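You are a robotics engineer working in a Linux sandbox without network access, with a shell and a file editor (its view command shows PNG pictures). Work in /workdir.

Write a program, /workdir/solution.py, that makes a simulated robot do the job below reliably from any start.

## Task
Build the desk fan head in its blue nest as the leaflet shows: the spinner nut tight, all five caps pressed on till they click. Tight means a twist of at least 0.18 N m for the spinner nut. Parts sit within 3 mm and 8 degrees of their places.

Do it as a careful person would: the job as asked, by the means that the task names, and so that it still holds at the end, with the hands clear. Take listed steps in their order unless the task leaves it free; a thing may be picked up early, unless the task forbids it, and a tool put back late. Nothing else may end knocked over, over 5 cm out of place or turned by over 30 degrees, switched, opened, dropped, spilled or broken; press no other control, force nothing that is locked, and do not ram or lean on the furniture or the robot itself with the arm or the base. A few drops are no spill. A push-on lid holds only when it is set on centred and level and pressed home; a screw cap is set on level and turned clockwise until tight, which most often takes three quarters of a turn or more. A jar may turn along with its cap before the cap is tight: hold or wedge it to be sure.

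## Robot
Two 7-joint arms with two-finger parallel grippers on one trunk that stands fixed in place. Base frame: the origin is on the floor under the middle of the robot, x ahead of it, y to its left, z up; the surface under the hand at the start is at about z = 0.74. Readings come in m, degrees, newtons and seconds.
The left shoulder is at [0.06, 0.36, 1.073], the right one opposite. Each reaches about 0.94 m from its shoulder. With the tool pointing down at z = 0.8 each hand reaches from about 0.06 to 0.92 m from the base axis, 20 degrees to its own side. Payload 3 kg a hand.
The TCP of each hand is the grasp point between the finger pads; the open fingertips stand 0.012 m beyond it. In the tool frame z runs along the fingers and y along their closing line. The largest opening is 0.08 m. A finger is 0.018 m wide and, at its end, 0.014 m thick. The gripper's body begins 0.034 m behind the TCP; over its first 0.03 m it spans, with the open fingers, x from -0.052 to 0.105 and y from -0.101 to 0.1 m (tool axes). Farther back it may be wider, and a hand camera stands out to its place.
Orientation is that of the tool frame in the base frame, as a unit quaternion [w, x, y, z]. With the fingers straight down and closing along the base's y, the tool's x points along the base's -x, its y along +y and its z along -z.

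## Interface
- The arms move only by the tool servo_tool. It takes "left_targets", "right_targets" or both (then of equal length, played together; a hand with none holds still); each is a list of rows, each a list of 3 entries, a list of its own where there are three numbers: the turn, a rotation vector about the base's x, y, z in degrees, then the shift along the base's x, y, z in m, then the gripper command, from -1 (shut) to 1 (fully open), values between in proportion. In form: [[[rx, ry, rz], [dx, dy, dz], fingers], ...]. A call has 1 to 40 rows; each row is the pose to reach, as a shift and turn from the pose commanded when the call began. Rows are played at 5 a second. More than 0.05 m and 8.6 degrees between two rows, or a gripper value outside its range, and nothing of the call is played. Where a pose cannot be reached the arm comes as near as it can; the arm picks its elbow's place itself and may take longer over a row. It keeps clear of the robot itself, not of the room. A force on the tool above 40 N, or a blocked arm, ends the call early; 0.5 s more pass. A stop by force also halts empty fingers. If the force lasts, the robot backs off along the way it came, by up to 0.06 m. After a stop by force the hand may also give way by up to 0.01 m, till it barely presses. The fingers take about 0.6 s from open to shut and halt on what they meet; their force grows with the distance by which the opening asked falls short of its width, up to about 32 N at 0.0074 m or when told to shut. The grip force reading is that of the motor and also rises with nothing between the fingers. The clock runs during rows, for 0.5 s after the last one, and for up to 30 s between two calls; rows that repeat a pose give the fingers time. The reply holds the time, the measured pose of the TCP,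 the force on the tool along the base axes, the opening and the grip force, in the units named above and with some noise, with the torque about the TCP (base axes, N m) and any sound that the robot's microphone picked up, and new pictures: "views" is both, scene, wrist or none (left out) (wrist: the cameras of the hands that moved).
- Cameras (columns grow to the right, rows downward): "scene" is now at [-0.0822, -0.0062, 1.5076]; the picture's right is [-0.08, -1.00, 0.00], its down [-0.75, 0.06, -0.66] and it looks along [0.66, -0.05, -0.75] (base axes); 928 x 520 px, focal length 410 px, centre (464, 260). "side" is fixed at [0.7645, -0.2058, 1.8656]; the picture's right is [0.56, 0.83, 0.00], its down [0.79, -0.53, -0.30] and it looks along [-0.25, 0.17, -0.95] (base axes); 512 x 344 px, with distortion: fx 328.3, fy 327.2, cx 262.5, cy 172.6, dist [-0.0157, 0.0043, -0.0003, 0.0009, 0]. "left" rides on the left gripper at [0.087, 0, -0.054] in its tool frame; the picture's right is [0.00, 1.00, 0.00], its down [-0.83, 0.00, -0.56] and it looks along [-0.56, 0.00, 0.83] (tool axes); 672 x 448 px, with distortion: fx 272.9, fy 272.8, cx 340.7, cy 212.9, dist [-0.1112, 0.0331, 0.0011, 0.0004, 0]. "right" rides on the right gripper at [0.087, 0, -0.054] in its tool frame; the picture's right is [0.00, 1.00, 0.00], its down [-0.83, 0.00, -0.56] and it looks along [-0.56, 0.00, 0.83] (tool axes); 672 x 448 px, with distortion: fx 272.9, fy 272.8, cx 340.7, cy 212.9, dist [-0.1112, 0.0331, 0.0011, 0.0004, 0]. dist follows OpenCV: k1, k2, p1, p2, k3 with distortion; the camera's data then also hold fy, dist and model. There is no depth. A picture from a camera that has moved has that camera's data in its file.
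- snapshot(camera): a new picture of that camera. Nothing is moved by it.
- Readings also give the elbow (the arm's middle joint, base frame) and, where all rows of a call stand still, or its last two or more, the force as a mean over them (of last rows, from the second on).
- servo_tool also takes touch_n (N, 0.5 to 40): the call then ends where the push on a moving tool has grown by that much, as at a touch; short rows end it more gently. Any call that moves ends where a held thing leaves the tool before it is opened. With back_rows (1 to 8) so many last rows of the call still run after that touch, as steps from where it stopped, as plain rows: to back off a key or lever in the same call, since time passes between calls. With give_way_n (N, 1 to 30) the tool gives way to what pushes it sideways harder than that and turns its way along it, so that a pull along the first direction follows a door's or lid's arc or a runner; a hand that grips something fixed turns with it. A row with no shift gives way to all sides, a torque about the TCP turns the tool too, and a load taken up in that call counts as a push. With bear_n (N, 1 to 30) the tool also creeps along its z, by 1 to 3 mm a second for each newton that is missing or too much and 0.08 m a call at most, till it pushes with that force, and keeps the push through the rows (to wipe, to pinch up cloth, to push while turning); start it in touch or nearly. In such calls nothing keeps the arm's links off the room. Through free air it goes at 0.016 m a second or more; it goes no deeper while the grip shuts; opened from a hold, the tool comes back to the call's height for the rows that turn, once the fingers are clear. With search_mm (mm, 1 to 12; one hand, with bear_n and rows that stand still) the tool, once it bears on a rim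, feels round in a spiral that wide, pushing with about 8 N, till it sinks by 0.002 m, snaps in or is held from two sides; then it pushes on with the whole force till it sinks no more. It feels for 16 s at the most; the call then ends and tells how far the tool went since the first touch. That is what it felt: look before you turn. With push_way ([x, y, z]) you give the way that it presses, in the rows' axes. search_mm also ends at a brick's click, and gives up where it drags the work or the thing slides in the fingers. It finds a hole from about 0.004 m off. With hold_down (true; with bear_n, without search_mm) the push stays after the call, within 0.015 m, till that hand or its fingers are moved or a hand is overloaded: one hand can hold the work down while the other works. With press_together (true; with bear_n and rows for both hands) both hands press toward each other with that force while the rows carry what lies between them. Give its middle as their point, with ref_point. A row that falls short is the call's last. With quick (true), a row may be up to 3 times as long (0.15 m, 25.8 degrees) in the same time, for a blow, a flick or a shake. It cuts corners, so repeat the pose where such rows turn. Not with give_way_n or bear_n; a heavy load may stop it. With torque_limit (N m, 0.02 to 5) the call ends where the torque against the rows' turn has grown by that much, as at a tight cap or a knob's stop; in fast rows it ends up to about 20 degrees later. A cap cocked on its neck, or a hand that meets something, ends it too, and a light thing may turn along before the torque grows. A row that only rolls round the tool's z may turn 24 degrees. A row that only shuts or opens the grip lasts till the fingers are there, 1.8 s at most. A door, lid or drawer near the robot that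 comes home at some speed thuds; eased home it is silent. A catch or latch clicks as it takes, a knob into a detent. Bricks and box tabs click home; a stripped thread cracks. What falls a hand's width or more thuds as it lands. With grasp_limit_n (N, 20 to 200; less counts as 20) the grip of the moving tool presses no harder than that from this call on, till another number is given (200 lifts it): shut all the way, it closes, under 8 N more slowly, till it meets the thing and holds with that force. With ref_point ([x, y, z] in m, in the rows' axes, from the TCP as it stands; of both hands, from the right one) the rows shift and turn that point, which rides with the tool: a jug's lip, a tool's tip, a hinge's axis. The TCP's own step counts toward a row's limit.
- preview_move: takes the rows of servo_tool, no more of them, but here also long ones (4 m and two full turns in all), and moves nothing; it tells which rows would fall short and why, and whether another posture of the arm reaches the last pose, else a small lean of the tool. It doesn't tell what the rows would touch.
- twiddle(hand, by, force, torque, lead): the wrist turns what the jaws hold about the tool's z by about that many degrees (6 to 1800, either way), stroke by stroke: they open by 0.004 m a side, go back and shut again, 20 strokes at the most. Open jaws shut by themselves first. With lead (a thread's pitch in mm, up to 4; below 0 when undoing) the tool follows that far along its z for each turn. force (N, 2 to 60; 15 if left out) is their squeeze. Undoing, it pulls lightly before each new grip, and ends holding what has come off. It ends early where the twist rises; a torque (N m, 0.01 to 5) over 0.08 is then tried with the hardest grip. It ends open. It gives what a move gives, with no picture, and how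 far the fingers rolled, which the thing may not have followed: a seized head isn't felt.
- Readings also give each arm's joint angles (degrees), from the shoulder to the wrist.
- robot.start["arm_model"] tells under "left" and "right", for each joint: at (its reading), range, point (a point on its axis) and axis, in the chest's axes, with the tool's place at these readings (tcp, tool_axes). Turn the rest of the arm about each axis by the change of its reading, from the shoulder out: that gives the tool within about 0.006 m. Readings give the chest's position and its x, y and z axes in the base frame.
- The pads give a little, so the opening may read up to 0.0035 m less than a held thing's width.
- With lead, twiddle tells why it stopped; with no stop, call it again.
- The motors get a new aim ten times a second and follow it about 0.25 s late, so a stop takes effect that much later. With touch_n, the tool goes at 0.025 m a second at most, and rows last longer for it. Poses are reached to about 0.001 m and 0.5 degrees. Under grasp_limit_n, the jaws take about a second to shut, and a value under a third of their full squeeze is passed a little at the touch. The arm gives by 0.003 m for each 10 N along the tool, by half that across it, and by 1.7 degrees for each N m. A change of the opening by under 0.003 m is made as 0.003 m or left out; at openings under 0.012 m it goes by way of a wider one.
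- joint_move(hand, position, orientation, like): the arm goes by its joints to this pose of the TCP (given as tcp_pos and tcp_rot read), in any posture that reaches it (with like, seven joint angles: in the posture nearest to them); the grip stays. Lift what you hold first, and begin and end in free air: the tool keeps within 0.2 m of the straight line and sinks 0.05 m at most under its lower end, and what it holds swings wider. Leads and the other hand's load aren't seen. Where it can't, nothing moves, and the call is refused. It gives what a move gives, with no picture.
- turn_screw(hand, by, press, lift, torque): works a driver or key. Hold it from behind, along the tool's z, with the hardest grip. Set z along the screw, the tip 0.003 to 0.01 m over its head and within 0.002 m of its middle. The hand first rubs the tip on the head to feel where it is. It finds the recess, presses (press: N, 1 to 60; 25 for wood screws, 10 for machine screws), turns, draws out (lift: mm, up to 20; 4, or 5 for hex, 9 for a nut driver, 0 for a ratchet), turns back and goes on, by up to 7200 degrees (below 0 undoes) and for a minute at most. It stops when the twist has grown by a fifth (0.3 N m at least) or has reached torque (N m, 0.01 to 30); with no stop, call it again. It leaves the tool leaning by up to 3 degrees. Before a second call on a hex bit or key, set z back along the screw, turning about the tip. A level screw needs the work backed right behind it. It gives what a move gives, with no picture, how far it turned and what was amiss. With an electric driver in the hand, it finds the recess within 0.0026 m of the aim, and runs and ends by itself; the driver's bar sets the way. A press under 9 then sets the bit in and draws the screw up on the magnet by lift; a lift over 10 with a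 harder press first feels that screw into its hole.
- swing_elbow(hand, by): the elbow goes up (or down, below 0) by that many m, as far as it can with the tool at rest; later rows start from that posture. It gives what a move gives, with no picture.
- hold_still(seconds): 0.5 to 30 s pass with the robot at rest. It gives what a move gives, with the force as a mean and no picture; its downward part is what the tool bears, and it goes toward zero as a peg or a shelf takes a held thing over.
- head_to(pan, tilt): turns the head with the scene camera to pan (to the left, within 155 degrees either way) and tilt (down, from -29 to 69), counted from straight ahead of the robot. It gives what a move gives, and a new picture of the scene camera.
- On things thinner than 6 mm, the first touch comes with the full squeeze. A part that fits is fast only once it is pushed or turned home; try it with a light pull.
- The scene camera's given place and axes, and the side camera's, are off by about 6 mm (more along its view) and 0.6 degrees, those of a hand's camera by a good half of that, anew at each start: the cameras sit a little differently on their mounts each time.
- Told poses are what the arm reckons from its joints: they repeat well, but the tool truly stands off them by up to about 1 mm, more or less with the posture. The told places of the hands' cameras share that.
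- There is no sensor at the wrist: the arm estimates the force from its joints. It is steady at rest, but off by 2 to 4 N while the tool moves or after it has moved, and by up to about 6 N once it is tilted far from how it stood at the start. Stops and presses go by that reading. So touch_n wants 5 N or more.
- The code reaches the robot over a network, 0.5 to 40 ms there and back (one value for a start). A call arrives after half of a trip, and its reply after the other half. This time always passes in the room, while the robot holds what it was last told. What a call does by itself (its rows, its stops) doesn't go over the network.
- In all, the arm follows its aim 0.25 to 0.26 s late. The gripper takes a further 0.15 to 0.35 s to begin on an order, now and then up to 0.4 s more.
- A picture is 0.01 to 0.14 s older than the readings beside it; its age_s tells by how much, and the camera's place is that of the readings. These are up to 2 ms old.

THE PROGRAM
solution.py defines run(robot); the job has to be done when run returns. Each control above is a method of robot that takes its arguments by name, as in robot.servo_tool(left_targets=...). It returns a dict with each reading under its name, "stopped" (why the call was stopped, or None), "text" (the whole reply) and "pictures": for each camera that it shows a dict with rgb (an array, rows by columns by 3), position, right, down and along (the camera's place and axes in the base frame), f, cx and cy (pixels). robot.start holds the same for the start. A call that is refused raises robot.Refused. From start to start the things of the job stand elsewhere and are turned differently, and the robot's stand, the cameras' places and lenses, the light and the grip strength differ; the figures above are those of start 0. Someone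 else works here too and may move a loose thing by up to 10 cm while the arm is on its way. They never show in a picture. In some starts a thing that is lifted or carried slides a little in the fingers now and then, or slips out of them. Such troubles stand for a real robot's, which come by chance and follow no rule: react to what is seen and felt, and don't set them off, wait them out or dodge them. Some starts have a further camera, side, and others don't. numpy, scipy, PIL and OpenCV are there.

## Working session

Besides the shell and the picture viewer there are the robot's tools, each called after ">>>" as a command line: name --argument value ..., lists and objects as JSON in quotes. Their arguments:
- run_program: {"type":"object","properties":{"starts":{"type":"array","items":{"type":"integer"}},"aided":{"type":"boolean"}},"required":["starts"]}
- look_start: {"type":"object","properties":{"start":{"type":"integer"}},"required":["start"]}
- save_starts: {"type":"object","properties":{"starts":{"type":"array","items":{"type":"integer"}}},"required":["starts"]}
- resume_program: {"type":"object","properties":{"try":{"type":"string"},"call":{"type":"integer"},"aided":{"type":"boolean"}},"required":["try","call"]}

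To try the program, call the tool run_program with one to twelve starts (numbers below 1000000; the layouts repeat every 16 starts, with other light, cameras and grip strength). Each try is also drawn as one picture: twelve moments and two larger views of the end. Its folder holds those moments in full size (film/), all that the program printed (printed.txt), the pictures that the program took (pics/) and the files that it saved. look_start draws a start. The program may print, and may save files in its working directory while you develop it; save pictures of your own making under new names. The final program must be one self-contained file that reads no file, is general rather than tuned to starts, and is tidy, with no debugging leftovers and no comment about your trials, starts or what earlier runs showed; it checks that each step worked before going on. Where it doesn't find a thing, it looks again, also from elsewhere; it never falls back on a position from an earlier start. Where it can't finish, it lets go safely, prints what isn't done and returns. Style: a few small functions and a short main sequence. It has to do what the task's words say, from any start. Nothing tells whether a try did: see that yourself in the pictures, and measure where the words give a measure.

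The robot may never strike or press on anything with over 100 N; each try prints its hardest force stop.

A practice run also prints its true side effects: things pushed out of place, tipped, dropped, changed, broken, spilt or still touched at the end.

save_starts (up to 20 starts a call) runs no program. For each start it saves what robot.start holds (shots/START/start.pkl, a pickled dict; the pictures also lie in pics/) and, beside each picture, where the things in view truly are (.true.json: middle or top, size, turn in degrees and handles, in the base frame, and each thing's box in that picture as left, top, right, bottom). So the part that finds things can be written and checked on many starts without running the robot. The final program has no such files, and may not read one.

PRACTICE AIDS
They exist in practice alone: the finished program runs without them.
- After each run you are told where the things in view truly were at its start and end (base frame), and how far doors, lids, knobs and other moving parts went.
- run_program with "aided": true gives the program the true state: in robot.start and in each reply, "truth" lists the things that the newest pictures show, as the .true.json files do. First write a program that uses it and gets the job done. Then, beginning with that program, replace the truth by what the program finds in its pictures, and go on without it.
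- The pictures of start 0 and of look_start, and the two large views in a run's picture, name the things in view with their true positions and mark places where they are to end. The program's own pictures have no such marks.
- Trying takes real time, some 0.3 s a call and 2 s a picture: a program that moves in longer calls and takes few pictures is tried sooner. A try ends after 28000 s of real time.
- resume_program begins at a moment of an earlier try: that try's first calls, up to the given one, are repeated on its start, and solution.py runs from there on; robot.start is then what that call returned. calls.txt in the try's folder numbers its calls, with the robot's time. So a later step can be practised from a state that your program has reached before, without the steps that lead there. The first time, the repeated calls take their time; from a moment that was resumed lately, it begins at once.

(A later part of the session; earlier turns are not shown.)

```bash
cd /workdir && cat src/74_* src/76_*
```

```text
# ---------------------------------------------------------------- grips

# Boxes round the hand, as limits in x, y and z of the tool frame; those of a finger are counted from its pad's face.
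FINGER_BOXES = np.array([[(-9.2, 9.2), (0, 14.5), (-7, 12.4)], [(-10, 10), (7, 21), (-14, -4.5)], [(-12, 12), (10, 28), (-36, -12)]]) * MM
BODY_BOXES = np.array([[(-25, 25), (-102, 102), (-110, -34)], [(-32, 32), (-88, 88), (-155, -60)], [(-52, 0), (-17, 17), (-79, -43)],
                       [(77, 108), (-15, 15), (-82, -47)], [(30, 80), (-8, 8), (-100, -66)], [(-44, 44), (-44, 44), (-290, -109)]]) * MM

# How often a part repeats round its axis, its width in the fingers, the height of the TCP on it, the height of its seat
# over the bench and how far above that it is let go (all in mm), and the steepest lean of the tool that sets it in well.
Part = namedtuple("Part", "symmetry width grasp seat drop lean")
PARTS = {
    "back": Part(1, 7.7, 100.0, 0.0, 0, 8),
    "spacer": Part(24, 24.0, 13.7, 58.4, 12, 24),
    "hub": Part(6, 52.6, 15.5, 67.3, 0, 24),
    "blade": Part(1, 11.7, 14.5, 79.3, 0, 0),
    "disc": Part(24, 48.6, 14.6, 92.8, 0, 24),
    "nut": Part(24, 28.8, 16.8, 102.5, 8, 0),
    "ring": Part(4, 4.0, 31.0, 74.3, 8, 32),
    "guard": Part(4, 36.0, 35.5, 104.0, 0, 32),
    "stud cap": Part(24, 14.0, 14.5, 108.2, 2, 24),
    "centre cap": Part(24, 34.0, 14.5, 135.7, 1.3, 16),
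}

# tool is the tool's pose on the part as it lies, held its pose on the part once the fingers are shut (None if not known).
Grip = namedtuple("Grip", "tool held width opening cost upends", defaults=(0, False))


def fingertips(tool, opening):
    """The height of the fingers' lowest corner over the bench."""
    return tool[2, 3] - TABLE - np.abs(tool[2, :3]) @ [9.2 * MM, opening / 2 + 14.5 * MM, 12.4 * MM]


def skyline(points):
    """The highest of the points in each small cell of the bench."""
    points = points[np.argsort(-points[:, 2])]
    return points[np.unique(np.floor(points[:, :2] / (2 * MM)) @ [1, 1e4], return_index=True)[1]]


def box_gap(tool, boxes, points):
    """The gap between the points and boxes in the tool frame, on their way straight down to the tool's pose."""
    axes = tool[:3, :3].T
    normals = np.r_[axes, np.cross(axes, (0, 0, 1))]
    normals = np.r_[normals, -normals]
    normals = unit(normals[(np.linalg.norm(normals, axis=1) > 0.05) & (normals[:, 2] < 0.02)])
    middles, halves = carry(tool, boxes.mean(2)), np.ptp(boxes, axis=2) / 2
    extents = halves @ np.abs(axes) + 15 * MM
    low, high = (middles - extents).min(0), (middles + extents).max(0)
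    points = points[(points[:, 2] > low[2]) & (np.abs(points[:, :2] - (low + high)[:2] / 2) < (high - low)[:2] / 2).all(1)]
    faces = middles @ normals.T + halves @ np.abs(normals @ axes.T).T
    return ((normals @ points.T)[:, None] - faces.T[..., None]).max(0).min(initial=15 * MM), low[2] + 15 * MM - TABLE


def room(tool, width, opening, points):
    """The gap between the hand and the points or the bench; gaps to the hand's body count for less than those to the fingers."""
    finger = FINGER_BOXES + [(0, 0), (width / 2, opening / 2), (0, 0)]
    gap, height = box_gap(tool, np.r_[finger, -finger * [[-1], [1], [-1]]], points)
    return min(gap, 0.5 * min(box_gap(tool, BODY_BOXES, points))) if height > -2 * MM else -1.0


def wrist_room(chain, joints, points):
    """For each posture, the gap between the points and the links behind the hand."""
    _, places, axes = chain.forward(joints)
    forearm = unit(places[:, 3] - places[:, 5])
    balls = np.stack([places[:, 5] + side * axes[:, 5] + back * forearm for side in (0, 0.08) for back in (0, 0.1, 0.2)], 1)
    points = points[points[:, 2] > TABLE + 50 * MM][::4]
    offsets = balls[:, :, None] - points
    offsets[..., 2] = np.maximum(offsets[..., 2], 0)
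    return np.linalg.norm(offsets, axis=3).min((1, 2), initial=1) - 58 * MM


def spins(kind):
    return [turn("z", yaw) for yaw in np.arange(0, 360, 360 / PARTS[kind].symmetry)]


def handle(thing):
    """The measures by which a thing is held; a partly built fan is held by the highest of its parts that is fast."""
    kinds, whole = {member.kind for member in thing.members}, PARTS[thing.kind]
    if "nut" in kinds:
        top = PARTS["guard" if "stud cap" in kinds else "nut"]
        return whole._replace(width=top.width, grasp=top.seat + top.grasp)
    return whole._replace(grasp=115.5 if "disc" in kinds else 107.5 if "blade" in kinds else whole.grasp)


def part_grips(thing, leans, offsets=((0, 0),)):
    """Grips across a round part, or across the ring's wall between two lugs; offsets shift the hand along and up (mm)."""
    part = handle(thing)
    places = [turn("z", yaw) for yaw in range(0, 360 // part.symmetry, 15)]
    if thing.kind == "ring":
        places = [turn("z", yaw) @ shift(x=82.6 * MM) @ turn("z", side) for yaw in range(-30, 31, 12) for side in (-90, 90)]
    grips = []
    for place, lean, (x, z), gap in itertools.product(places, leans, offsets, (5, 2.5)[:1 + (len(places) == 1)]):
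        tool = downward(lean=lean)
        tool = place @ shift(x * MM, 0, (part.grasp + z - 12.4 + np.abs(tool[2, :3]) @ [9.2, 0, 12.4]) * MM) @ tool
        grips.append(Grip(tool, tool, part.width * MM, (part.width + 2 * gap) * MM, 0.7 * abs(lean / 12) ** 1.5 + 0.4 * (5 - gap + abs(x) + z)))
    return grips


def setting_grips(thing):
    steepest = PARTS[thing.kind].lean
    return part_grips(thing, range(-steepest, steepest + 1, 8)) if tilt(thing.frame) < 25 else []


def root_grips(blade):
    """Grips on the outer half of an upright blade's root, which leave room for its neighbours in the hub."""
    places = [(shift(9 * MM, 0, height * MM) @ downward(yaw), yaw / 180 + (height - 14.5) / 4) for height in (14.5, 17.5, 20.5) for yaw in (0, 180)]
    return [Grip(tool, tool, 11.7 * MM, 20 * MM, cost) for tool, cost in places if tilt(blade.frame) < 20]


def upright(blade):
    """The pose of a lying blade once it has been stood on its peg."""
    return shift(*blade.frame[:2, 3], TABLE + 10.2 * MM) @ turn("z", heading(blade.frame)) @ shift(2 * MM, 2 * MM)


def upending_grips(blade, points):
    """Grips that turn a lying blade upright as they shut on its root."""
    crowded = cKDTree(points).query(carry(upright(blade) @ shift(x=-2 * MM), CLOUDS["blade"]))[0].min() < 2 * MM
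    if crowded or blade.face_up() < np.cos(np.radians(13)) or blade.frame[2, 3] > TABLE + 14 * MM:
        return []
    return [Grip(inverse(blade.frame) @ upright(blade) @ shift(5 * MM, 0, 4 * MM) @ downward(yaw), shift(5 * MM, 0, 11 * MM) @ downward(yaw),
                 11.7 * MM, 32 * MM, yaw / 90, upends=True) for yaw in (0, 180)]


def holds_firmly(tool, width):
    """Whether a pinch takes a blade by its root, from end to end, or squarely across the widest part of its vane."""
    if width < 28 * MM:
        return tool[0, 3] < 10 * MM and carry(inverse(tool), BLADE_ROOT)[2] < 12.5 * MM
    along, across = np.abs(tool[:2, 1])
    return along > 0.85 and across < 0.33 and width > 55 * MM or along < 0.25 and tool[0, 3] > 30 * MM


def pinching_grips(blade, firm=True):
    """Grips that pinch a blade however it lies; to turn one over, the fingers should point from its root toward its tip."""
    cloud, grips, overturned = blade.cloud(), [], blade.face_up() < -0.3
    leans = (-48, -42, *range(-36, 37, 12), 42, 48)
    for x, depth, yaw, lean in itertools.product((0, 4, 14, 24, 38), (5, 9, 13, 17), range(0, 360, 15), leans):
        tool = shift(*carry(blade.frame, np.array([x, 0, 4 + x / 10]) * MM)) @ downward(heading(blade.frame) + yaw, lean) @ shift(z=-depth * MM)
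        tool[2, 3] += max(1.2 * MM - fingertips(tool, 0), 0)
        local = carry(inverse(tool), cloud)
        strip = local[(np.abs(local[:, 0]) < 11 * MM) & (local[:, 2] < 14 * MM) & (local[:, 2] > -10 * MM)]
        pad = strip[(np.abs(strip[:, 0]) < 8 * MM) & (strip[:, 2] < 11.5 * MM) & (strip[:, 2] > -4 * MM)]
        if len(pad) < 30:
            continue
        low, high = pad[pad[:, 1] < pad[:, 1].min() + MM].mean(0), pad[pad[:, 1] > pad[:, 1].max() - MM].mean(0)
        width, extent = np.ptp(pad[:, 1]), np.ptp(strip[:, 1])
        skew, at_root = np.hypot(*(high - low)[::2]) / width, x < 10 and yaw % 180 == 0
        tool = inverse(blade.frame) @ tool @ shift(y=strip[:, 1].min() + extent / 2)
        if (at_root or skew < 0.35 and extent < width + 3 * MM) and holds_firmly(tool, width) == firm:
            doubt = (not at_root) * (1 + 3 * skew + (extent - width) / (3 * MM)) + (depth - 5) / 5 + (width / (40 * MM)) ** 2
            cost = 15 * (0.75 - tool[0, 2]) + 4 * doubt if overturned else (lean / 24) ** 2 + doubt
            grips.append(Grip(tool, None, width, extent + 7 * MM, cost))
    return grips


def righting_grips(thing):
    """Grips on a round part that has fallen over: best across it, with the fingers pointing from its top toward its foot."""
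    grips, axis = [], thing.frame[:3, 2]
    facing, middle = np.degrees(np.arctan2(axis[1], axis[0])), carry(thing.frame, MIDDLES[thing.kind])
    for yaw, lean, depth, gap in itertools.product(range(0, 360, 15), range(-48, 49, 6), (3, 7), (5, 2.5)):
        tool = shift(*middle) @ downward(facing + yaw, lean) @ shift(z=-depth * MM)
        tool = inverse(thing.frame) @ shift(z=max(1.2 * MM - fingertips(tool, 0), 0)) @ tool
        if not 0.15 < abs(tool[2, 1]) < 0.97:
            width = PARTS[thing.kind].width * MM if abs(tool[2, 1]) < 0.5 else np.ptp(thing.points[:, 2])
            grips.append(Grip(tool, None, width, width + 2 * gap * MM, 8 * (tool[2, 2] + 1) + 0.4 * (5 - gap) + 0.2 * (depth - 3)))
    return grips


def any_grips(thing):
    """Grips that will do for moving a thing aside."""
    if thing.kind == "blade":
        return pinching_grips(thing)
    if thing.kind == "back":
        return setting_grips(thing)
    if tilt(thing.frame) >= 25:
        return righting_grips(thing)
    offsets = [(0, 0), (-5, 0), (5, 0), (0, 3)] + [(-7, 3), (7, 3), (-6, 5), (0, 5), (6, 5)] * int(thing.on_fan())
    return part_grips(thing, range(-42, 43, 6), offsets[:1] if thing.kind == "ring" else offsets)


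# ---------------------------------------------------------------- planning

# Where a part is to go: the thing that takes it, its seats in that thing's frame, and how far above a seat it is let go.
Goal = namedtuple("Goal", "base seats drop")
Way = namedtuple("Way", "cost arm thing frame grip joints")
AWKWARD = 6


def aloft(tool, height=TRAVEL):
    return shift(z=max(height - tool[2, 3], 0)) @ tool


def hover_height(kind, seat):
    """How far above its seat a part is clear of all that stands round it."""
    top = TABLE + (128 if seat[2, 3] > TABLE + 40 * MM else 58) * MM
    return max(top - seat[2, 3] - CLOUDS[kind][:, 2].min(), 20 * MM)


def rate(arm, tools, grips, points):
    """What it costs to bring the open hand straight down to each pose, and the joints that do it."""
    tools, points = np.reshape(tools, (-1, 4, 4)), skyline(points)
    joints, reached = arm.chain.solve(tools)
    gaps = np.array([room(tool, grip.width, grip.opening, points) if ok else -1 for tool, grip, ok in zip(tools, grips, reached)])
    costs, chosen = np.full(len(tools), np.inf), np.flatnonzero(gaps > 0.8 * MM)
    for some in np.array_split(chosen, len(chosen) // 200 + 1) if len(chosen) else ():
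        posture, reached = arm.chain.solve([aloft(tool) for tool in tools[some]], joints[some])
        gap = np.minimum(gaps[some], 0.3 * wrist_room(arm.chain, joints[some], points))
        costs[some] = np.where(reached & (gap > 0.8 * MM), 3 * ramp(gap, 6 * MM, 0) ** 2, np.inf)
        costs[some] += arm.chain.strain(joints[some]) + 0.3 * arm.chain.strain(posture) + [5 * arm.refusals(aloft(tool)) for tool in tools[some]]
    return costs, joints


def rate_seats(arm, goal, grips, points):
    """The costs and joints for setting a part in each of the goal's seats (columns) with each grip (rows)."""
    seats = [goal.base.frame @ seat @ shift(z=goal.drop) for seat in goal.seats]
    costs, joints = rate(arm, [seat @ grip.held for grip in grips for seat in seats],
                         [grip._replace(opening=grip.width + 5 * MM) for grip in grips for _ in seats], points)
    return costs.reshape(len(grips), -1), joints.reshape(len(grips), -1, 7)


def best_way(bench, thing, grips, goal=None, like=None):
    """The cheapest way to take a thing so that it can go into the goal, or None; like is a way to stay close to."""
    if not grips or goal and not goal.seats:
        return None
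    points, ways = bench.cloud(without=thing), []
    turns = spins(thing.kind) if grips[0].held is not None else [np.eye(4)]
    frames, rows = zip(*[(thing.frame @ spin, row) for row in range(len(grips)) for spin in turns])
    tools = [frame @ grips[row].tool for frame, row in zip(frames, rows)]
    for arm in [like.arm] if like else bench.arms:
        costs, joints = rate(arm, tools, [grips[row] for row in rows], points)
        costs += np.array([grips[row].cost for row in rows]) + bench.whims(len(rows))
        if like:
            costs += np.array([apart(tool, like.frame @ like.grip.tool) for tool in tools]) @ [100, 0.2]
        usable = sorted({row for row, cost in zip(rows, costs) if np.isfinite(cost)})
        if goal and usable:
            setting = np.full(len(grips), np.inf)
            setting[usable] = rate_seats(arm, goal, [grips[row] for row in usable], points)[0].min(1)
            costs += setting[list(rows)]
        best = costs.argmin()
        ways += [Way(costs[best], arm, thing, frames[best], grips[rows[best]], joints[best])] * int(np.isfinite(costs[best]))
    return min(ways, key=lambda way: way.cost, default=None)


def fan_goal(bench, kind):
    """The free seats for this kind of part on the fan."""
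    part = PARTS[kind]
    base = bench.built({"back": "nest", "blade": "hub", "stud cap": "guard", "centre cap": "guard"}.get(kind, "back"))[0]
    places = [shift(z=(part.seat - (PARTS[base.kind].seat if base.kind in PARTS else 0)) * MM) @ turn("z", 30 * (kind == "hub"))]
    if kind in ("blade", "stud cap"):
        places = HUB_POCKETS if kind == "blade" else [shift(*stud * MM) @ places[0] for stud in STUDS]
    free = [place for place in places if all(apart(base.frame @ place, other.frame)[0] > 8 * MM for other in bench.built(kind))]
    return Goal(base, [place @ spin for place in free for spin in spins(kind)], part.drop * MM)


def rack_goal(bench, blade):
    """The rack's pockets into which a blade can be lowered."""
    rack = bench.built("rack")[0]
    tree = cKDTree(cloud_of(thing for thing in bench.loose if thing is not blade))
    free = [pocket for pocket in RACK_POCKETS if apart(rack.frame @ pocket, blade.frame)[0] > 8 * MM
            and tree.query(carry(rack.frame @ pocket @ np.array([shift(z=z * MM) for z in (0, 10, 20, 30)]), CLOUDS["blade"]))[0].min() > 4 * MM]
    return Goal(rack, free, 5.5 * MM)


def handy_pockets(bench, goal):
    """Those of the rack goal's pockets from which an arm can take a blade to the hub."""
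    blades = [Thing("blade", goal.base.frame @ pocket) for pocket in goal.seats]
    return goal._replace(seats=[pocket for pocket, blade in zip(goal.seats, blades)
                                if best_way(bench, blade, root_grips(blade), fan_goal(bench, "blade"))])


def neighbours(bench, thing):
    """The other loose things that lie round a thing, the nearest first."""
    tree = cKDTree(thing.cloud())
    gaps = {other: tree.query(other.cloud())[0].min() for other in bench.loose if other is not thing}
    return [other for other in sorted(gaps, key=gaps.get) if gaps[other] < 0.1]


def blockers(bench, thing):
    """As many of a thing's neighbours as have to go before it can be taken."""
    trial, near = copy.copy(bench), neighbours(bench, thing)
    for count in range(1, len(near) + 1):
        trial.loose = [other for other in bench.loose if other not in near[:count]]
        if best_way(trial, thing, any_grips(thing)):
            return near[:count]
    return []


def clearing_moves(bench, things):
    """Lists of moves that put one of these things aside, or else what is in their way. A move is a thing, a function that
    gives its grips, and a goal (None for a free spot)."""
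    yield [(thing, any_grips, None) for thing in things]
    in_the_way = [others[-1] for thing in things if (others := blockers(bench, thing))]
    yield [(other, any_grips, None) for other in in_the_way]
    yield [(next_to, any_grips, None) for other in in_the_way for next_to in neighbours(bench, other)[:2]]
    yield [(thing, lambda blade: pinching_grips(blade, firm=False), None) for thing in things if thing.kind == "blade"]


def building_moves(bench, kind):
    """Lists of moves toward having a part of this kind on the fan, the most direct first."""
    things, goal = [thing for thing in bench.loose if thing.kind == kind], fan_goal(bench, kind)
    things = [thing for thing in things if thing.on_fan()] or things
    if kind == "blade":
        yield [(blade, root_grips, goal) for blade in things]
        rack = handy_pockets(bench, rack_goal(bench, Thing(kind, pose())))
        yield [(blade, root_grips, rack) for blade in things]
        yield [(blade, lambda lying: upending_grips(lying, bench.cloud(without=lying)), rack) for blade in things]
    else:
        yield [(thing, setting_grips, goal) for thing in things]
    yield from clearing_moves(bench, things)


def choose(bench, lists, kind):
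    """The cheapest move in the first list that has a possible one, as a way, the function that gave its grip, and a goal."""
    for moves in lists:
        moves = [(way, grips, goal) for thing, grips, goal in moves if (way := best_way(bench, thing, grips(thing), goal))]
        if moves:
            return min(moves, key=lambda move: move[0].cost)
    raise Failed(f"no {kind} can be taken")


def stranded(bench):
    """The loose parts that will be hard to get at once the fan stands complete in its nest."""
    trial, nest = copy.copy(bench), bench.built("nest")[0].frame
    trial.fan, trial.loose, trial.setbacks = [Thing(kind, nest @ shift(z=PARTS[kind].seat * MM)) for kind in ("back", "ring", "guard")], [], 0
    near = [thing for thing in bench.loose
            if thing.kind != "back" and not thing.on_fan() and np.linalg.norm((thing.middle() - nest[:3, 3])[:2]) < 0.17]
    return [thing for thing in near if not (way := best_way(trial, thing, any_grips(thing))) or way.cost > AWKWARD]


def free_spots(bench, kind):
    """Places on the bench with room for a part, and how unhandy each is."""
    grid = np.array(list(itertools.product(*(np.arange(low + 50 * MM, high - 50 * MM, 15 * MM) for low, high in bench.area))))
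    radii, points = np.linalg.norm((CLOUDS[kind] - CLOUDS[kind].mean(0))[:, :2], axis=1), bench.cloud()
    radius, foot = radii.max(), radii[CLOUDS[kind][:, 2] < 45 * MM].max()
    gap = np.minimum(cKDTree(points[:, :2]).query(grid)[0], grid[:, 0] - bench.area[0][0])
    free = (gap > foot + 8 * MM) & (cKDTree(points[points[:, 2] > TABLE + 34 * MM, :2]).query(grid)[0] > radius + 8 * MM)
    reaches = np.array([np.linalg.norm(grid - arm.chain.shoulder[:2], axis=1) for arm in bench.arms])
    fan = bench.built("nest")[0].frame[:2, 3]
    builder = np.argmin([np.linalg.norm(fan - arm.chain.shoulder[:2]) for arm in bench.arms])
    costs = (80 * np.maximum(radius + 0.05 - gap, 0) + 4 * ramp(np.linalg.norm(grid - fan, axis=1) - radius, 0.24, 0.1)
             + 2 * ramp(np.abs(grid[..., None] - bench.area).min((1, 2)), 0.14, 0.05) + bench.whims(len(grid))
             + 30 * np.maximum((reaches.min(0) if kind == "blade" else reaches[builder] - radius / 2) - 0.74, 0))
    return grid[free], costs[free]


def laid_down(arm, attitude, opening):
    """The tool's pose in this attitude with its load's middle at the origin, as low over the bench as load and hand allow."""
    cloud = carry(attitude, arm.load.cloud())
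    tool = shift(*-cloud.mean(0)[:2], TABLE - cloud[:, 2].min() + 3 * MM * (arm.load.kind == "blade")) @ attitude
    return shift(z=max(0.8 * MM - fingertips(tool, opening), 8 * MM - box_gap(tool, BODY_BOXES, np.zeros((0, 3)))[1], 0)) @ tool


def resting_attitudes(arm, opening):
    """Tool poses that lay the load down at the origin, with their costs: level if it can be, else so that it falls face up."""
    def fall(tool):
        return carry(tool, arm.load.cloud())[:, 2].min() - TABLE

    level, found = laid_down(arm, pose(rotation=arm.load.frame[:3, :3].T), opening), []
    if arm.load.kind != "blade" and fall(level) < 4 * MM:
        return [(0, level)]
    rolls, enough = (range(-36, 37, 6), 0.85) if arm.load.kind == "blade" else (range(-3, 4, 3), 1)
    for lean, roll in itertools.product(range(-48, 61, 6), rolls):
        tool = laid_down(arm, downward(0, lean, roll), opening)
        face_up = arm.load.at(tool @ arm.load.frame).face_up()
        found.append((25 * max(enough - face_up, 0) + (lean / 60) ** 2 + (roll / 40) ** 2 + (fall(tool) / (12 * MM)) ** 2, tool))
    return sorted(found, key=lambda entry: entry[0])[:16:4]


def resting_pose(bench, arm):
    """A tool pose, with its joints, in which the part in the hand just clears a free spot of the bench."""
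    grip = Grip(None, None, arm.width, arm.width + 10 * MM)
    spots, worth = free_spots(bench, arm.load.kind)
    worth += 30 * np.maximum(np.linalg.norm(spots - arm.chain.shoulder[:2], axis=1) - 0.76, 0) + np.linalg.norm(spots - arm.tool[:2, 3], axis=1)
    yaws = range(0, 1 if arm.load.kind == "back" else 360, 30)
    options = [(worth[spot] + cost, shift(*spots[spot]) @ turn("z", yaw) @ tool)
               for spot, (cost, tool), yaw in itertools.product(np.argsort(worth)[:40:4], resting_attitudes(arm, grip.opening), yaws)]
    if options:
        extra, tools = zip(*options)
        costs, joints = rate(arm, tools, [grip] * len(tools), bench.cloud())
        best = (costs + extra).argmin()
        if np.isfinite(costs[best]):
            return tools[best], joints[best]
    raise Failed(f"there is no free spot for the {arm.load.kind}")
```

```bash
cd /workdir && cat src/78_* src/80_*
```

```text
# ---------------------------------------------------------------- the bench

class Bench:
    """The arms and all that is known about the bench: its fixtures, the fan as far as it is built, and the loose parts."""

    def __init__(self, robot):
        self.arms = [Arm(robot, side) for side in ("left", "right")]
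        self.fixtures, self.fan, self.loose, self.area = [], [], [], None
        self.progress, self.setbacks, self.random = 0, 0, np.random.default_rng(0)

    def built(self, kind):
        return [thing for thing in self.fixtures + self.fan if thing.kind == kind]

    def things(self, without=None):
        return [thing for thing in self.fixtures + self.fan + self.loose if thing is not without]

    def cloud(self, without=None):
        return cloud_of(self.things(without))

    def adjust(self, base, frame):
        """Corrects where a thing is, along with what has been built on it."""
        change = frame @ inverse(base.frame)
        for thing in self.fan[self.fan.index(base):] if base in self.fan else [base]:
            thing.frame = change @ thing.frame

    def whims(self, count):
        """Random costs that make a new try differ from one that failed."""
        return self.random.random(count) * 0.7 * min(self.setbacks, 4)


# ---------------------------------------------------------------- moving about

def expect(condition, trouble):
    if not condition:
        raise Failed(trouble)


def check_load(arm):
    """Makes sure that the fingers still have their part."""
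    if arm.load and arm.width < 0.5 * arm.load.width:
        kind, arm.load = arm.load.kind, None
        raise Failed(f"the {kind} has slipped out of the fingers")


def arrive(arm, target):
    check_load(arm)
    distance, angle = apart(arm.tool, target)
    expect(distance < 4 * MM and angle < 3, f"the {arm.side} hand did not get where it was to go")


def held_up(arm, target):
    """Whether the hand, in a few small steps down toward the target, gets no further."""
    for _ in range(3):
        if arm.aim[2, 3] < target[2, 3] + 0.5 * MM:
            return True
        arm.line(aloft(target, arm.aim[2, 3] - 1.5 * MM), 0.008)
        if arm.tool[2, 3] > arm.aim[2, 3] + 1.2 * MM:
            arm.line(arm.tool)
            return True
    return False


def lower(arm, target, speed=0.025, touch=10):
    """Feels its way down to the target, on past stops that were no touch; tells how far above the target it ends."""
    for _ in range(20):
        if arm.line(target, speed, rest=1, touch_n=touch) or held_up(arm, target):
            break
    return arm.tool[2, 3] - target[2, 3]


def passable(bench, arm, start, end, joints):
    """Whether hand and load can go straight from one pose, which these joints are near to, to another."""
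    count = int(max(5, apart(start, end)[0] / (10 * MM)))
    tools, points = np.array([between(start, end, share) for share in np.linspace(0, 1, count + 1)[1:]]), bench.cloud()
    if arm.load and cKDTree(points).query(carry(tools, arm.load.cloud()[::3]))[0].min() < 6 * MM:
        return False
    joints, reached = arm.chain.solve(tools, joints)
    points = skyline(points)
    return (reached.all() and wrist_room(arm.chain, joints, points).min() > 10 * MM
            and min(room(tool, arm.width, arm.width, points) for tool in tools) > 4 * MM)


def way_inward(bench, arm, tool, joints):
    """The poses by which a load that is near the bench's edge is taken further in, low enough not to bounce off if it falls."""
    if not arm.load:
        return []
    low, high = np.array(bench.area).T
    step = np.clip(tool[:2, 3], low + 0.19, high - (0, 0.19)) - tool[:2, 3]
    for height, share in itertools.product((65, 100, 135), (1, 0.6)) if np.linalg.norm(step) > 50 * MM else ():
        start = shift(z=max(TABLE + height * MM - carry(tool, arm.load.cloud())[:, 2].min(), 0)) @ tool
        end = shift(*step * share) @ start
        if passable(bench, arm, start, end, joints) and passable(bench, arm, end, aloft(end), joints) and not arm.refusals(aloft(end)):
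            return [start, end]
    return []


def rise(bench, arm):
    """Takes the hand up into the free air, drawing its load out from under the fan first."""
    if arm.tool[2, 3] > TRAVEL - 10 * MM:
        return
    free = arm.line(shift(z=15 * MM) @ arm.aim, 0.04)
    check_load(arm)
    if arm.load and not free:
        bench.loose.append(let_go(arm))
        raise Failed(f"the {bench.loose[-1].kind} is caught on something")
    for back in bench.built("back") if arm.load else ():
        points = carry(arm.tool, arm.load.cloud()) - back.frame[:3, 3]
        overlap = 104 * MM - np.linalg.norm(points[:, :2], axis=1).min()
        if overlap > 0 and points[:, 2].min() < 50 * MM and np.linalg.norm(points[:, :2].mean(0)) > 60 * MM:
            arm.line(shift(*unit(points[:, :2].mean(0)) * overlap) @ arm.aim, 0.025, touch_n=10)
    for tool in way_inward(bench, arm, arm.aim, arm.joints):
        arm.line(tool, 0.1)
        arrive(arm, tool)
    arm.line(aloft(arm.aim), 0.15)
    check_load(arm)


def park(bench, arm):
    tool = shift(0.3, np.copysign(0.6, arm.chain.shoulder[1]), 1.05) @ downward()
    if apart(arm.tool, tool)[0] > 10 * MM:
        rise(bench, arm)
        arm.swing(tool, arm.chain.solve(tool)[0])


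def travel(bench, arm, target, joints):
    """Brings the hand down to the target from above."""
    for other in bench.arms:
        if other is not arm:
            park(bench, other)
    rise(bench, arm)
    outer, inner = way_inward(bench, arm, target, joints) or (target, target)
    arm.swing(aloft(inner), arm.chain.solve(aloft(inner), joints)[0])
    arrive(arm, aloft(inner))
    if inner[2, 3] < TRAVEL:
        arm.line(aloft(inner, TABLE + 0.19), 0.1)
        lower(arm, inner)
        arrive(arm, inner)
    if inner is not target:
        arm.line(outer, 0.06)
        arrive(arm, outer)
        lower(arm, target)
        arrive(arm, target)


def look_round(bench, arm):
    """Views from both sides of where the hand hovers, and last from there."""
    hover, views = arm.aim, []
    across = hover[:3, 1]
    along = unit(np.cross(across, (0, 0, -1)))
    for side in (-1, 1):
        steps = [(-60, 40), (-35, 30), (0, 40), (40, 40), (-50 * side, 0), (-25 * side, -20)]
        places = (shift(*(x * along + side * y * across) * MM + (0, 0, z * MM)) @ hover for x, y in steps for z in (10, 40))
        place = next((place for place in places if passable(bench, arm, hover, place, arm.joints)), None)
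        if place is not None:
            arm.line(place, 0.12, rest=1)
            views.append(arm.look())
            arm.line(hover, 0.12, rest=1)
    arrive(arm, hover)
    return views + [arm.look()]


# ---------------------------------------------------------------- surveying the bench

def calibrate(bench, arm):
    """Finds out how the camera sits on the hand."""
    for x in (0.4, 0.46, 0.52):
        tool = shift(x, np.copysign(0.9 - x, arm.chain.shoulder[1]), 1.05) @ downward()
        arm.swing(tool, arm.chain.solve(tool)[0])
        views = []
        for width in (0.02, 0.05, 0.08):
            arm.open(width, 6)
            views.append(arm.look())
        mount, agreement = mount_from_fingers(views)
        log('mount', arm.side, show(mount), round(agreement, 2))  # dev
        if agreement > 0.7:
            arm.mount = mount
            break
    park(bench, arm)


def scan(bench, arm):
    """Views from above of this arm's side of the bench, with the bench's top made a neutral grey."""
    row, views = (0.38, 0.12) if arm.side == "left" else (-0.54, -0.32, -0.1), []
    for x, y, lean in [(0.52, y, -20) for y in row] + [(0.78, y, -34) for y in row[::-1]]:
        x, y = np.array([x, y]) + bench.random.uniform(-0.03, 0.03, 2) * (bench.setbacks > 0)
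        tools = [shift(x - back, y, 1.02) @ downward(180 + yaw, lean) for back in (0, 0.05) for yaw in (0, -15, 15, -30, 30)]
        joints, reached = arm.chain.solve(tools)
        if reached.any():
            travel(bench, arm, tools[reached.argmax()], joints[reached.argmax()])
            views.append(arm.look())
    places = np.stack([*np.meshgrid(np.linspace(0.55, 0.85, 20), np.linspace(-0.5, 0.35, 50)), np.full((50, 20), TABLE)], -1)
    gains = 128 / np.median(np.concatenate([sample(view.rgb, view.project(places))[view.inside(view.project(places))] for view in views]), 0)
    arm.gains = arm.gains * gains
    for view in views:
        view.rgb *= gains
    return views


def inspect(bench, place):
    """Views of a place from as close above it as a hand gets."""
    tools = [shift(*place + (0, 0, height * MM)) @ downward(yaw, -15) for height in (50, 70, 100, 130) for yaw in range(0, 360, 30)]
    costs, joints = zip(*(rate(arm, tools, [Grip(None, None, 0, 80 * MM)] * len(tools), bench.cloud() + (0, 0, 15 * MM)) for arm in bench.arms))
    costs = np.array(costs) + [50 * tool[2, 3] for tool in tools]
    side, best = np.unravel_index(costs.argmin(), costs.shape)
    if np.isinf(costs.min()):
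        return []
    rise(bench, bench.arms[side])
    bench.arms[side].open(80 * MM)
    travel(bench, bench.arms[side], tools[best], joints[side][best])
    return look_round(bench, bench.arms[side])


def track_down(bench, kind, views):
    """Looks closely at the spots, anywhere on the bench or the fan, that have a lost part's colour; gives the part, or None."""
    for spot in colour_spots(kind, views, np.array(bench.area) + (0.015, -0.015), bench.things(), 3):
        close = inspect(bench, spot)
        middles = colour_spots(kind, close, spot[:2, None] + (-0.025, 0.025), bench.things(), 1) if close else []
        places = [middle + step for middle in middles for step in (0, *circle(5 * MM, 0, 4), *circle(10 * MM, 0, 8))]
        fits = [identify(Thing(kind, shift(*place - MIDDLES[kind])), close, bench.things()) for place in places]
        frame, agreement = max(fits, key=lambda entry: entry[1], default=(None, 0))
        log('  tracked', kind, fits and show(frame), round(agreement, 2), len(close)); fits and keep('see', kind, close, frame)  # dev
        if agreement > 0.5:
            return Thing(kind, frame)
    return None


def find_missing(bench, kinds, views, area):
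    """Adds those parts of these kinds to the loose ones that are not yet accounted for."""
    for kind in kinds:
        for _ in range(COUNTS[kind] - sum(part.kind == kind for thing in bench.things() for part in thing.parts())):
            thing = kind in SMALL_PARTS and (find(kind, views, area, bench.things(), 0.52) or track_down(bench, kind, views))
            bench.loose += filter(None, [thing or find(kind, views, area, bench.things())])


def survey(bench):
    """Looks the whole bench over and finds its fixtures and all parts that are not yet on the fan."""
    views = [view for arm in bench.arms for view in scan(bench, arm)]
    keep('survey', views)  # dev
    if not bench.fixtures:
        back = find("back", views, ((0.4, 1.0), (-0.5, 0.4)), [])
        expect(back, "the fan's back is not to be seen")
        back.frame[2, 3] = TABLE
        bench.fixtures, bench.fan, bench.area = [Thing("nest", back.frame)], [back], bench_area(views, back)
    bench.fixtures, bench.loose = bench.built("nest"), [thing for thing in bench.loose if thing.on_fan() or thing.members]
    area = np.array(bench.area) + (-0.01, 0.01)
    behind = ((bench.fixtures[0].frame[0, 3] + 0.12, 1.3), area[1])
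    for kind in ("leaflet", "rack"):
        bench.fixtures += filter(None, [find(kind, views, behind if kind == "leaflet" else area, bench.things())])
    expect(bench.built("rack"), "the blades' rack is not to be seen")
    find_missing(bench, ("back", "ring", "guard"), views, area)
    for whole in (thing for thing in bench.loose if thing.members):
        whole.frame = (find("back", views, area, bench.things(without=whole)) or whole).frame
    find_missing(bench, SMALL_PARTS, views, area)
    log('survey', [(t.kind, mm(t.frame[:3, 3], 0)) for t in bench.things()])  # dev
```

```bash
cd /workdir && cat src/85_* src/90_*
```

```text
# ---------------------------------------------------------------- handling parts

def fit_load(arm, view, guesses, freedom=(1, 0.3, 0.7, 0.5, 2, 0.5)):
    """Fits the part in the hand to a view, starting from each of the guesses; tells how well the view agrees."""
    kind = arm.load.kind  # dev
    frame, agreement = locate([view], arm.load.shape, view.tool @ guesses, freedom, pivot=view.tool, reaches=(5, 3, 2, 2))
    if arm.load.kind == "back":
        turned = [frame @ turn("z", yaw) for yaw in sorted(range(-45, 45, 3), key=abs)]
        frame, agreement = locate([view], studs_shape(), turned, (0.3, 0.3, 0.3, 0.1, 0.1, 3))
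    log('  load', kind, show(inverse(arm.load.frame) @ inverse(view.tool) @ frame), round(agreement, 2), 'w', mm(arm.width), 'tcp', show(inverse(frame) @ view.tool)); keep('load', kind, [view], frame)  # dev
    arm.load.frame = inverse(view.tool) @ frame
    return agreement


def slides(arm):
    """The load's pose as last seen, and the poses to which it may have slid in the fingers since."""
    changes = itertools.product((0, -10, 10, -20, 20, -30, 30), (0, -4, 4), (0, 3, 6, 9, -3))
    return np.array([shift(x * MM, 0, z * MM) @ turn("y", pitch) @ arm.load.frame for pitch, x, z in changes])


def find_root(arm, shifts=range(-10, 23, 2)):
    """Finds a blade in fingers that have just shut on the sides of its root, and so turned it square to them and shifted it (mm)."""
    view, held = arm.look(), arm.load.frame
    axis = np.cross(held[:3, 1], (0, np.sign(held[1, 1]), 0))
    square = turn(axis, np.degrees(np.arcsin(np.linalg.norm(axis)))) @ held
    root = view.tool @ pose(carry(held, BLADE_ROOT) * (1, 0, 1), square[:3, :3])
    frames = np.array([shift(*root[:2, 0] * x * MM) @ root @ turn("y", pitch) @ shift(*-BLADE_ROOT)
                       for x in shifts for pitch in range(-24, 25, 4)])
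    frames[:, 2, 3] += np.maximum(TABLE - carry(frames, CLOUDS["blade"])[..., 2].min(1), 0)
    scores = Patch(view, view.tool[:3, 3], ORANGE, view.screens, 1.9 * MM).score(CLOUDS["blade"], frames)
    fit_load(arm, view, inverse(view.tool) @ frames[np.argsort(-scores)[:5]], (3, 0.3, 1, 0.7, 4, 0.7))


def close_up(bench, way):
    """Hovers over the thing to be taken and measures it, and the parts round it, from close by."""
    arm, thing, tool = way.arm, way.thing, way.frame @ way.grip.tool
    arm.open(way.grip.opening, 1)
    travel(bench, arm, shift(z=45 * MM) @ tool, way.joints)
    views = look_round(bench, arm)
    frame, agreement = identify(thing, views, bench.things())
    latest = refine(thing.at(frame), views[-1:], bench.things(without=thing))[1]
    log('  see', thing.kind, show(inverse(thing.frame) @ frame), round(agreement, 2), round(latest, 2), len(views), show(frame)); keep('see', thing.kind, views, frame)  # dev
    if min(agreement, 1.5 * latest) < 0.35:
        bench.loose = [other for other in bench.loose if other is not thing or other.members]
        raise Failed(f"the {thing.kind} is not where it was")
    thing.frame = frame
    for other in bench.loose:
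        if other is not thing and np.linalg.norm(other.middle() - tool[:3, 3]) < 0.07:
            frame, agreement = refine(other, views, bench.things())
            log('    near', other.kind, show(inverse(other.frame) @ frame), round(agreement, 2))  # dev
            other.frame = frame if agreement > 0.45 else other.frame


def reach_for(bench, way):
    """Lowers the open fingers round the thing."""
    arm, tool = way.arm, way.frame @ way.grip.tool
    arm.open(way.grip.opening, 3)
    hover = shift(z=45 * MM) @ tool
    if apart(arm.aim, hover)[1] < 20:
        arm.line(hover, 0.05)
    else:
        travel(bench, arm, hover, way.joints)
    expect(lower(arm, tool, touch=7) < 2.5 * MM, f"the fingers met something beside the {way.thing.kind}")


def shut_on(arm, thing, widths):
    """Shuts the fingers slowly on a thing; if they end between these widths, it is the arm's load."""
    height = arm.tool[2, 3]
    for rows, force in ((9, 20), (4, 200)):
        arm.open(0, rows, grasp_limit_n=force)
        expect(arm.tool[2, 3] < height + 3 * MM, f"the {thing.kind} is jammed under the fingers")
    log('  shut', mm(arm.width), mm(widths))  # dev
    expect(widths[0] < arm.width < widths[1], f"the fingers did not get hold of the {thing.kind}")
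    arm.load = thing.at(inverse(arm.tool) @ thing.frame)
    arm.load.width = arm.width


def stand_up(arm, lying, held):
    """Shuts the fingers on a lying blade's root, which stands it on its peg, and then shifts them to hold it as wanted."""
    shut_on(arm, lying, ROOT_WIDTHS)
    find_root(arm)
    blade, arm.load = arm.tool @ arm.load.frame, None
    along = (blade @ held - arm.tool)[:3, 3] @ arm.tool[:3, 0]
    arm.open(arm.width + 3.2 * MM)
    arm.line(shift(z=9.5 * MM) @ arm.aim @ shift(x=along), 0.02, rest=1)
    shut_on(arm, lying.at(blade), ROOT_WIDTHS)
    find_root(arm, range(-8, 9, 2))


def grasp(arm, thing, grip):
    """Takes hold of the part between the open fingers and works out how it sits in them."""
    if grip.upends:
        stand_up(arm, thing, grip.held)
    elif grip.held is None:
        shut_on(arm, thing, (0.4 * grip.width, grip.opening))
        if thing.kind == "blade" and ROOT_WIDTHS[0] < arm.width < ROOT_WIDTHS[1] and abs(arm.load.frame[1, 0]) < 0.3:
            find_root(arm)
    else:
        shut_on(arm, thing, grip.width + np.array([-2.5, 2]) * MM)
        arm.load.frame = shift(y=-carry(arm.load.frame, grip.held[:3, 3])[1]) @ arm.load.frame


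def take(bench, way):
    """Picks a thing up."""
    arm = way.arm
    reach_for(bench, way)
    grasp(arm, way.thing.at(way.frame), way.grip)
    bench.loose.remove(way.thing)
    rise(bench, arm)
    if way.grip.held is not None:
        fit_load(arm, arm.look(), slides(arm))


def let_go(arm, gap=5 * MM):
    """Opens the fingers just enough and draws them up off the part; gives the part where it was let go."""
    thing = arm.load.at(arm.tool @ arm.load.frame)
    arm.open(arm.load.width + gap, 5)
    arm.load = None
    arm.line(shift(z=12 * MM) @ arm.aim, 0.03)
    arm.line(shift(z=30 * MM) @ arm.aim, 0.08, rest=1)
    arm.aim = arm.tool
    return thing


def put_down(bench, arm):
    """Sets the part in the hand on a free spot of the bench and sees how it has come to lie."""
    tool, joints = resting_pose(bench, arm)
    log('PUT', arm.load.kind, show(tool))  # dev
    travel(bench, arm, shift(z=50 * MM) @ tool, joints)
    short = lower(arm, shift(z=-1 * MM) @ tool, touch=6)
    log('  short', mm(short))  # dev
    expect(short < (12 if arm.load.kind == "blade" else 6) * MM, f"the spot for the {arm.load.kind} is not free")
    thing = let_go(arm, 10 * MM)
    bench.loose.append(thing)
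    views, middle = look_round(bench, arm), thing.middle()
    frame, agreement = (refine if thing.kind == "blade" else identify)(thing, views, bench.things())
    found = thing.at(frame) if agreement > 0.7 or thing.members else find(thing.kind, views, middle[:2, None] + (-0.06, 0.06), bench.things(without=thing))
    keep('put', thing.kind, views, found.frame if found else thing.frame)  # dev
    expect(found, f"the {thing.kind} is not where it was put")
    log('  lies', show(found.frame), 'let go at', show(thing.frame), round(thing.face_up(), 2), round(found.face_up(), 2))  # dev
    thing.frame = found.frame


def line_up(bench, arm, goal):
    """Brings the part in the hand over the handiest of the goal's seats and measures both; gives that seat."""
    kind, base = arm.load.kind, goal.base
    costs, joints = rate_seats(arm, goal, [Grip(None, inverse(arm.load.frame), arm.width, 0)], bench.cloud())
    best = (costs[0] + bench.whims(len(goal.seats))).argmin()
    expect(np.isfinite(costs[0, best]), f"the {kind} cannot be set in as it is held")
    seat = goal.seats[best]
    travel(bench, arm, shift(z=hover_height(kind, base.frame @ seat)) @ base.frame @ seat @ inverse(arm.load.frame), joints[0, best])
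    views, shape = look_round(bench, arm), base.shape.round_about(seat[:3, 3])
    fit_load(arm, views[-1], slides(arm))
    others = [(thing.shape, thing.frame) for thing in bench.things(without=base)
              if thing.kind != "nest" and np.linalg.norm(thing.middle() - arm.tool[:3, 3]) < 0.2]
    sightings = [(view, shape, view.screens + others + [(arm.load.bulk, view.tool @ arm.load.frame)] * (kind != "guard")) for view in views]
    guesses = [base.frame] + [shift(*step) @ base.frame for step in circle(3.5 * MM, 0, 6)]
    freedom = (2, 2, 1, 0, 0, {"hub": 3, "guard": 0.3}.get(base.kind, 1))
    frame, agreement = best_fit(sightings, guesses, freedom, pivot=base.frame @ shift(*seat[:3, 3]))
    log('  base', base.kind, show(inverse(base.frame) @ frame), round(agreement, 2), len(views), round(costs[0, best], 1)); keep('base', base.kind, views, frame)  # dev
    expect(agreement > 0.42, f"the {base.kind} is not where it was")
    bench.adjust(base, frame)
    return frame @ seat


def sink(arm, seat, drop):
    """Lowers the part in the hand until it is no more than drop above its seat, feeling round for the hole if need be."""
    tool = shift(z=drop) @ seat @ inverse(arm.load.frame)
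    arm.line(aloft(tool, arm.aim[2, 3]), 0.02, rest=1)
    short = lower(arm, shift(z=-1.5 * MM) @ tool, 0.01, 6) - 1.5 * MM
    log('  sink', mm(short), mm((arm.tool - tool)[:2, 3]))  # dev
    if short > 3.5 * MM:
        arm.play([arm.aim] * 2, bear_n=8, search_mm=3.5, push_way=[0, 0, -1])
        expect(arm.tool[2, 3] > tool[2, 3] - drop - 6 * MM, f"the {arm.load.kind} has gone past its seat")
        short = lower(arm, shift(*(arm.tool - tool)[:2, 3], -1.5 * MM) @ tool, 0.01, 6) - 1.5 * MM
        log('  searched', mm(short), mm((arm.tool - tool)[:2, 3]))  # dev
    check_load(arm)
    expect(short < 3.5 * MM, f"the {arm.load.kind} does not go in")


def pressing_pose(cap, attitude):
    """The shut fingers' tips on a cap. Leaning ones would cock it toward the hand, so they press on its far rim."""
    tip = np.array([np.clip(-60 * attitude[2, 0], -11.5, 11.5), 0, 11.5]) * MM
    return shift(*carry(cap.frame, (0, 0, CLOUDS[cap.kind][:, 2].max())) - carry(attitude, tip)) @ attitude


def press_home(bench, arm, cap):
    """Presses a cap that stands on its seat, squarely if the arm can, harder and harder until it snaps home."""
    hover = arm.aim
    arm.open(0, 5)
    tool = pressing_pose(cap, downward(heading(hover) + 180))
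    if not passable(bench, arm, hover, shift(z=10 * MM) @ tool, arm.joints):
        tool = pressing_pose(cap, hover)
    arm.line(shift(z=15 * MM) @ tool, 0.03, rest=1)
    if lower(arm, shift(z=-4 * MM) @ tool, 0.015, 6) > 0.5 * MM:
        for force in (15, 22, 28, 30):
            if not arm.snapped:
                arm.play([arm.aim] * 8, bear_n=force, push_way=[0, 0, -1])
    log('  click', arm.snapped, mm(arm.tool[2, 3] - TABLE))  # dev
    arm.line(shift(z=22 * MM) @ arm.aim, 0.05, rest=1)
    arm.aim = arm.tool
    arm.open(PARTS[cap.kind].width * MM + 5 * MM)
    arm.line(hover, 0.03, rest=1)


def tighten(arm):
    """Turns the nut down its thread until it is tight."""
    for _ in range(8):
        arm.call(arm.robot.twiddle, hand=arm.side, by=720, force=30, torque=0.3, lead=1.25)
        if "rose to the torque asked for" in arm.text:
            log('  tight', mm((arm.tool @ arm.load.frame)[2, 3] - TABLE))  # dev
            return True
    return False


def find_seated(bench, arm, thing, seat):
    """The thing that the hand has just left on this seat, as it is seen to sit there."""
    kind = thing.kind  # dev
    others = [(other.shape, other.frame) for other in bench.things() if np.linalg.norm(other.middle() - seat[:3, 3]) < 0.12]
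    guesses = [shift(z=height * MM) @ seat for height in (0, 4, 8, 12)]
    for again in (False, True):
        views = look_round(bench, arm) if again else [arm.look()]
        frame, agreement = locate(views, thing.shape, guesses, (1, 1, 1, 2, 2, 2), others)
        log('  seated', kind, show(inverse(seat) @ frame), round(agreement, 2)); keep('seated', kind, views, frame)  # dev
        if agreement > 0.45 and sits(frame, seat):
            break
    expect(agreement > 0.3 or thing.members, f"the {thing.kind} is not on its seat")
    return thing.at(frame)


def sits(frame, seat):
    offset = inverse(seat) @ frame
    return np.linalg.norm(offset[:3, 3]) < 2.8 * MM and tilt(offset) < 7


def set_in(bench, arm, goal):
    """Puts the part in the hand into one of the goal's seats and makes it fast; unless it then sits there, it stays loose."""
    kind, arm.snapped = arm.load.kind, False
    seat = line_up(bench, arm, goal)
    sink(arm, seat, goal.drop)
    fast = kind != "nut" or tighten(arm)
    thing = find_seated(bench, arm, let_go(arm), seat)
    if kind.endswith("cap") and not arm.snapped:
        press_home(bench, arm, thing)
        fast, thing = arm.snapped, find_seated(bench, arm, thing, seat)
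    if fast and sits(thing.frame, seat) and goal.base.kind != "rack":
        bench.fan += thing.at(seat).parts()
    else:
        bench.loose.append(thing)


# ---------------------------------------------------------------- the job

def move(bench, way, grips, goal):
    """Takes a thing and puts it into the goal, or aside, unless a close look shows that it cannot be taken like that."""
    log('TAKE', way.thing.kind, way.arm.side, round(way.cost, 1), getattr(grips, '__name__', ''), goal and goal.base.kind, show(way.frame @ way.grip.tool))  # dev
    close_up(bench, way)
    if way := best_way(bench, way.thing, grips(way.thing), goal, like=way):
        take(bench, way)
        if goal:
            set_in(bench, way.arm, goal)
        else:
            put_down(bench, way.arm)


def lift_out(bench):
    """Takes the fan, as far as it is built, out of its nest and stands it on the bench."""
    whole = joined(bench.fan)
    bench.fan, bench.loose = [], bench.loose + [whole]
    move(bench, *choose(bench, clearing_moves(bench, [whole]), "back"))


def buried(bench):
    """Whether the part that is wanted next, if it is on the bench at all, lies under the fan."""
    wanted = [thing for thing in bench.loose if thing.kind == missing(bench)[0]]
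    return bench.fan and all(not thing.on_fan() and apart(thing.frame, bench.fan[0].frame)[0] < 0.13 for thing in wanted)


def clear_surroundings(bench):
    """Moves aside what the fan would put out of reach; where even the bare back is in the way, it is lifted out for that."""
    for _ in range(10):
        things = stranded(bench) if len(bench.fan) < 2 else []
        if not things:
            return
        ways = [best_way(bench, thing, any_grips(thing)) for thing in things]
        if bench.fan and not all(way and way.cost < AWKWARD for way in ways):
            lift_out(bench)
        else:
            move(bench, *choose(bench, clearing_moves(bench, things), things[0].kind))


def missing(bench):
    return [kind for kind, count in COUNTS.items() for _ in range(count - len(bench.built(kind)))]


def empty_hands(bench):
    for arm in bench.arms:
        if arm.load:
            put_down(bench, arm)
        elif arm.fingers == -1:
            arm.open(arm.width + 10 * MM)


def stand_back(bench):
    empty_hands(bench)
    for arm in bench.arms:
        park(bench, arm)


def get_ready(bench):
    stand_back(bench)
    for arm in bench.arms:
        calibrate(bench, arm)


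def build(bench):
    """Goes on with the job from however things are."""
    empty_hands(bench)
    survey(bench)
    if bench.setbacks % 5 == 2 and buried(bench):
        lift_out(bench)
        survey(bench)
    clear_surroundings(bench)
    moves = 0
    while wanted := missing(bench):
        expect(moves < 10, f"no {wanted[0]} gets onto the fan")
        move(bench, *choose(bench, building_moves(bench, wanted[0]), wanted[0]))
        moves += 1
        if len(bench.fan) > bench.progress:
            bench.progress, bench.setbacks, moves = len(bench.fan), 0, 0


def persist(bench, step, tries):
    """Carries out a step, starting it over after each trouble, until so many tries in a row have got no further."""
    bench.setbacks = 0
    while bench.setbacks < tries:
        try:
            return step(bench)
        except Failed as trouble:
            print(trouble)
            log('FAILED', trouble)  # dev
            bench.setbacks += 1


def run(robot):
    bench = Bench(robot)
    persist(bench, get_ready, 3)
    persist(bench, build, 14)
    persist(bench, stand_back, 5)
    print("not done: " + ", ".join(missing(bench)) if missing(bench) else "the fan head is built")
```

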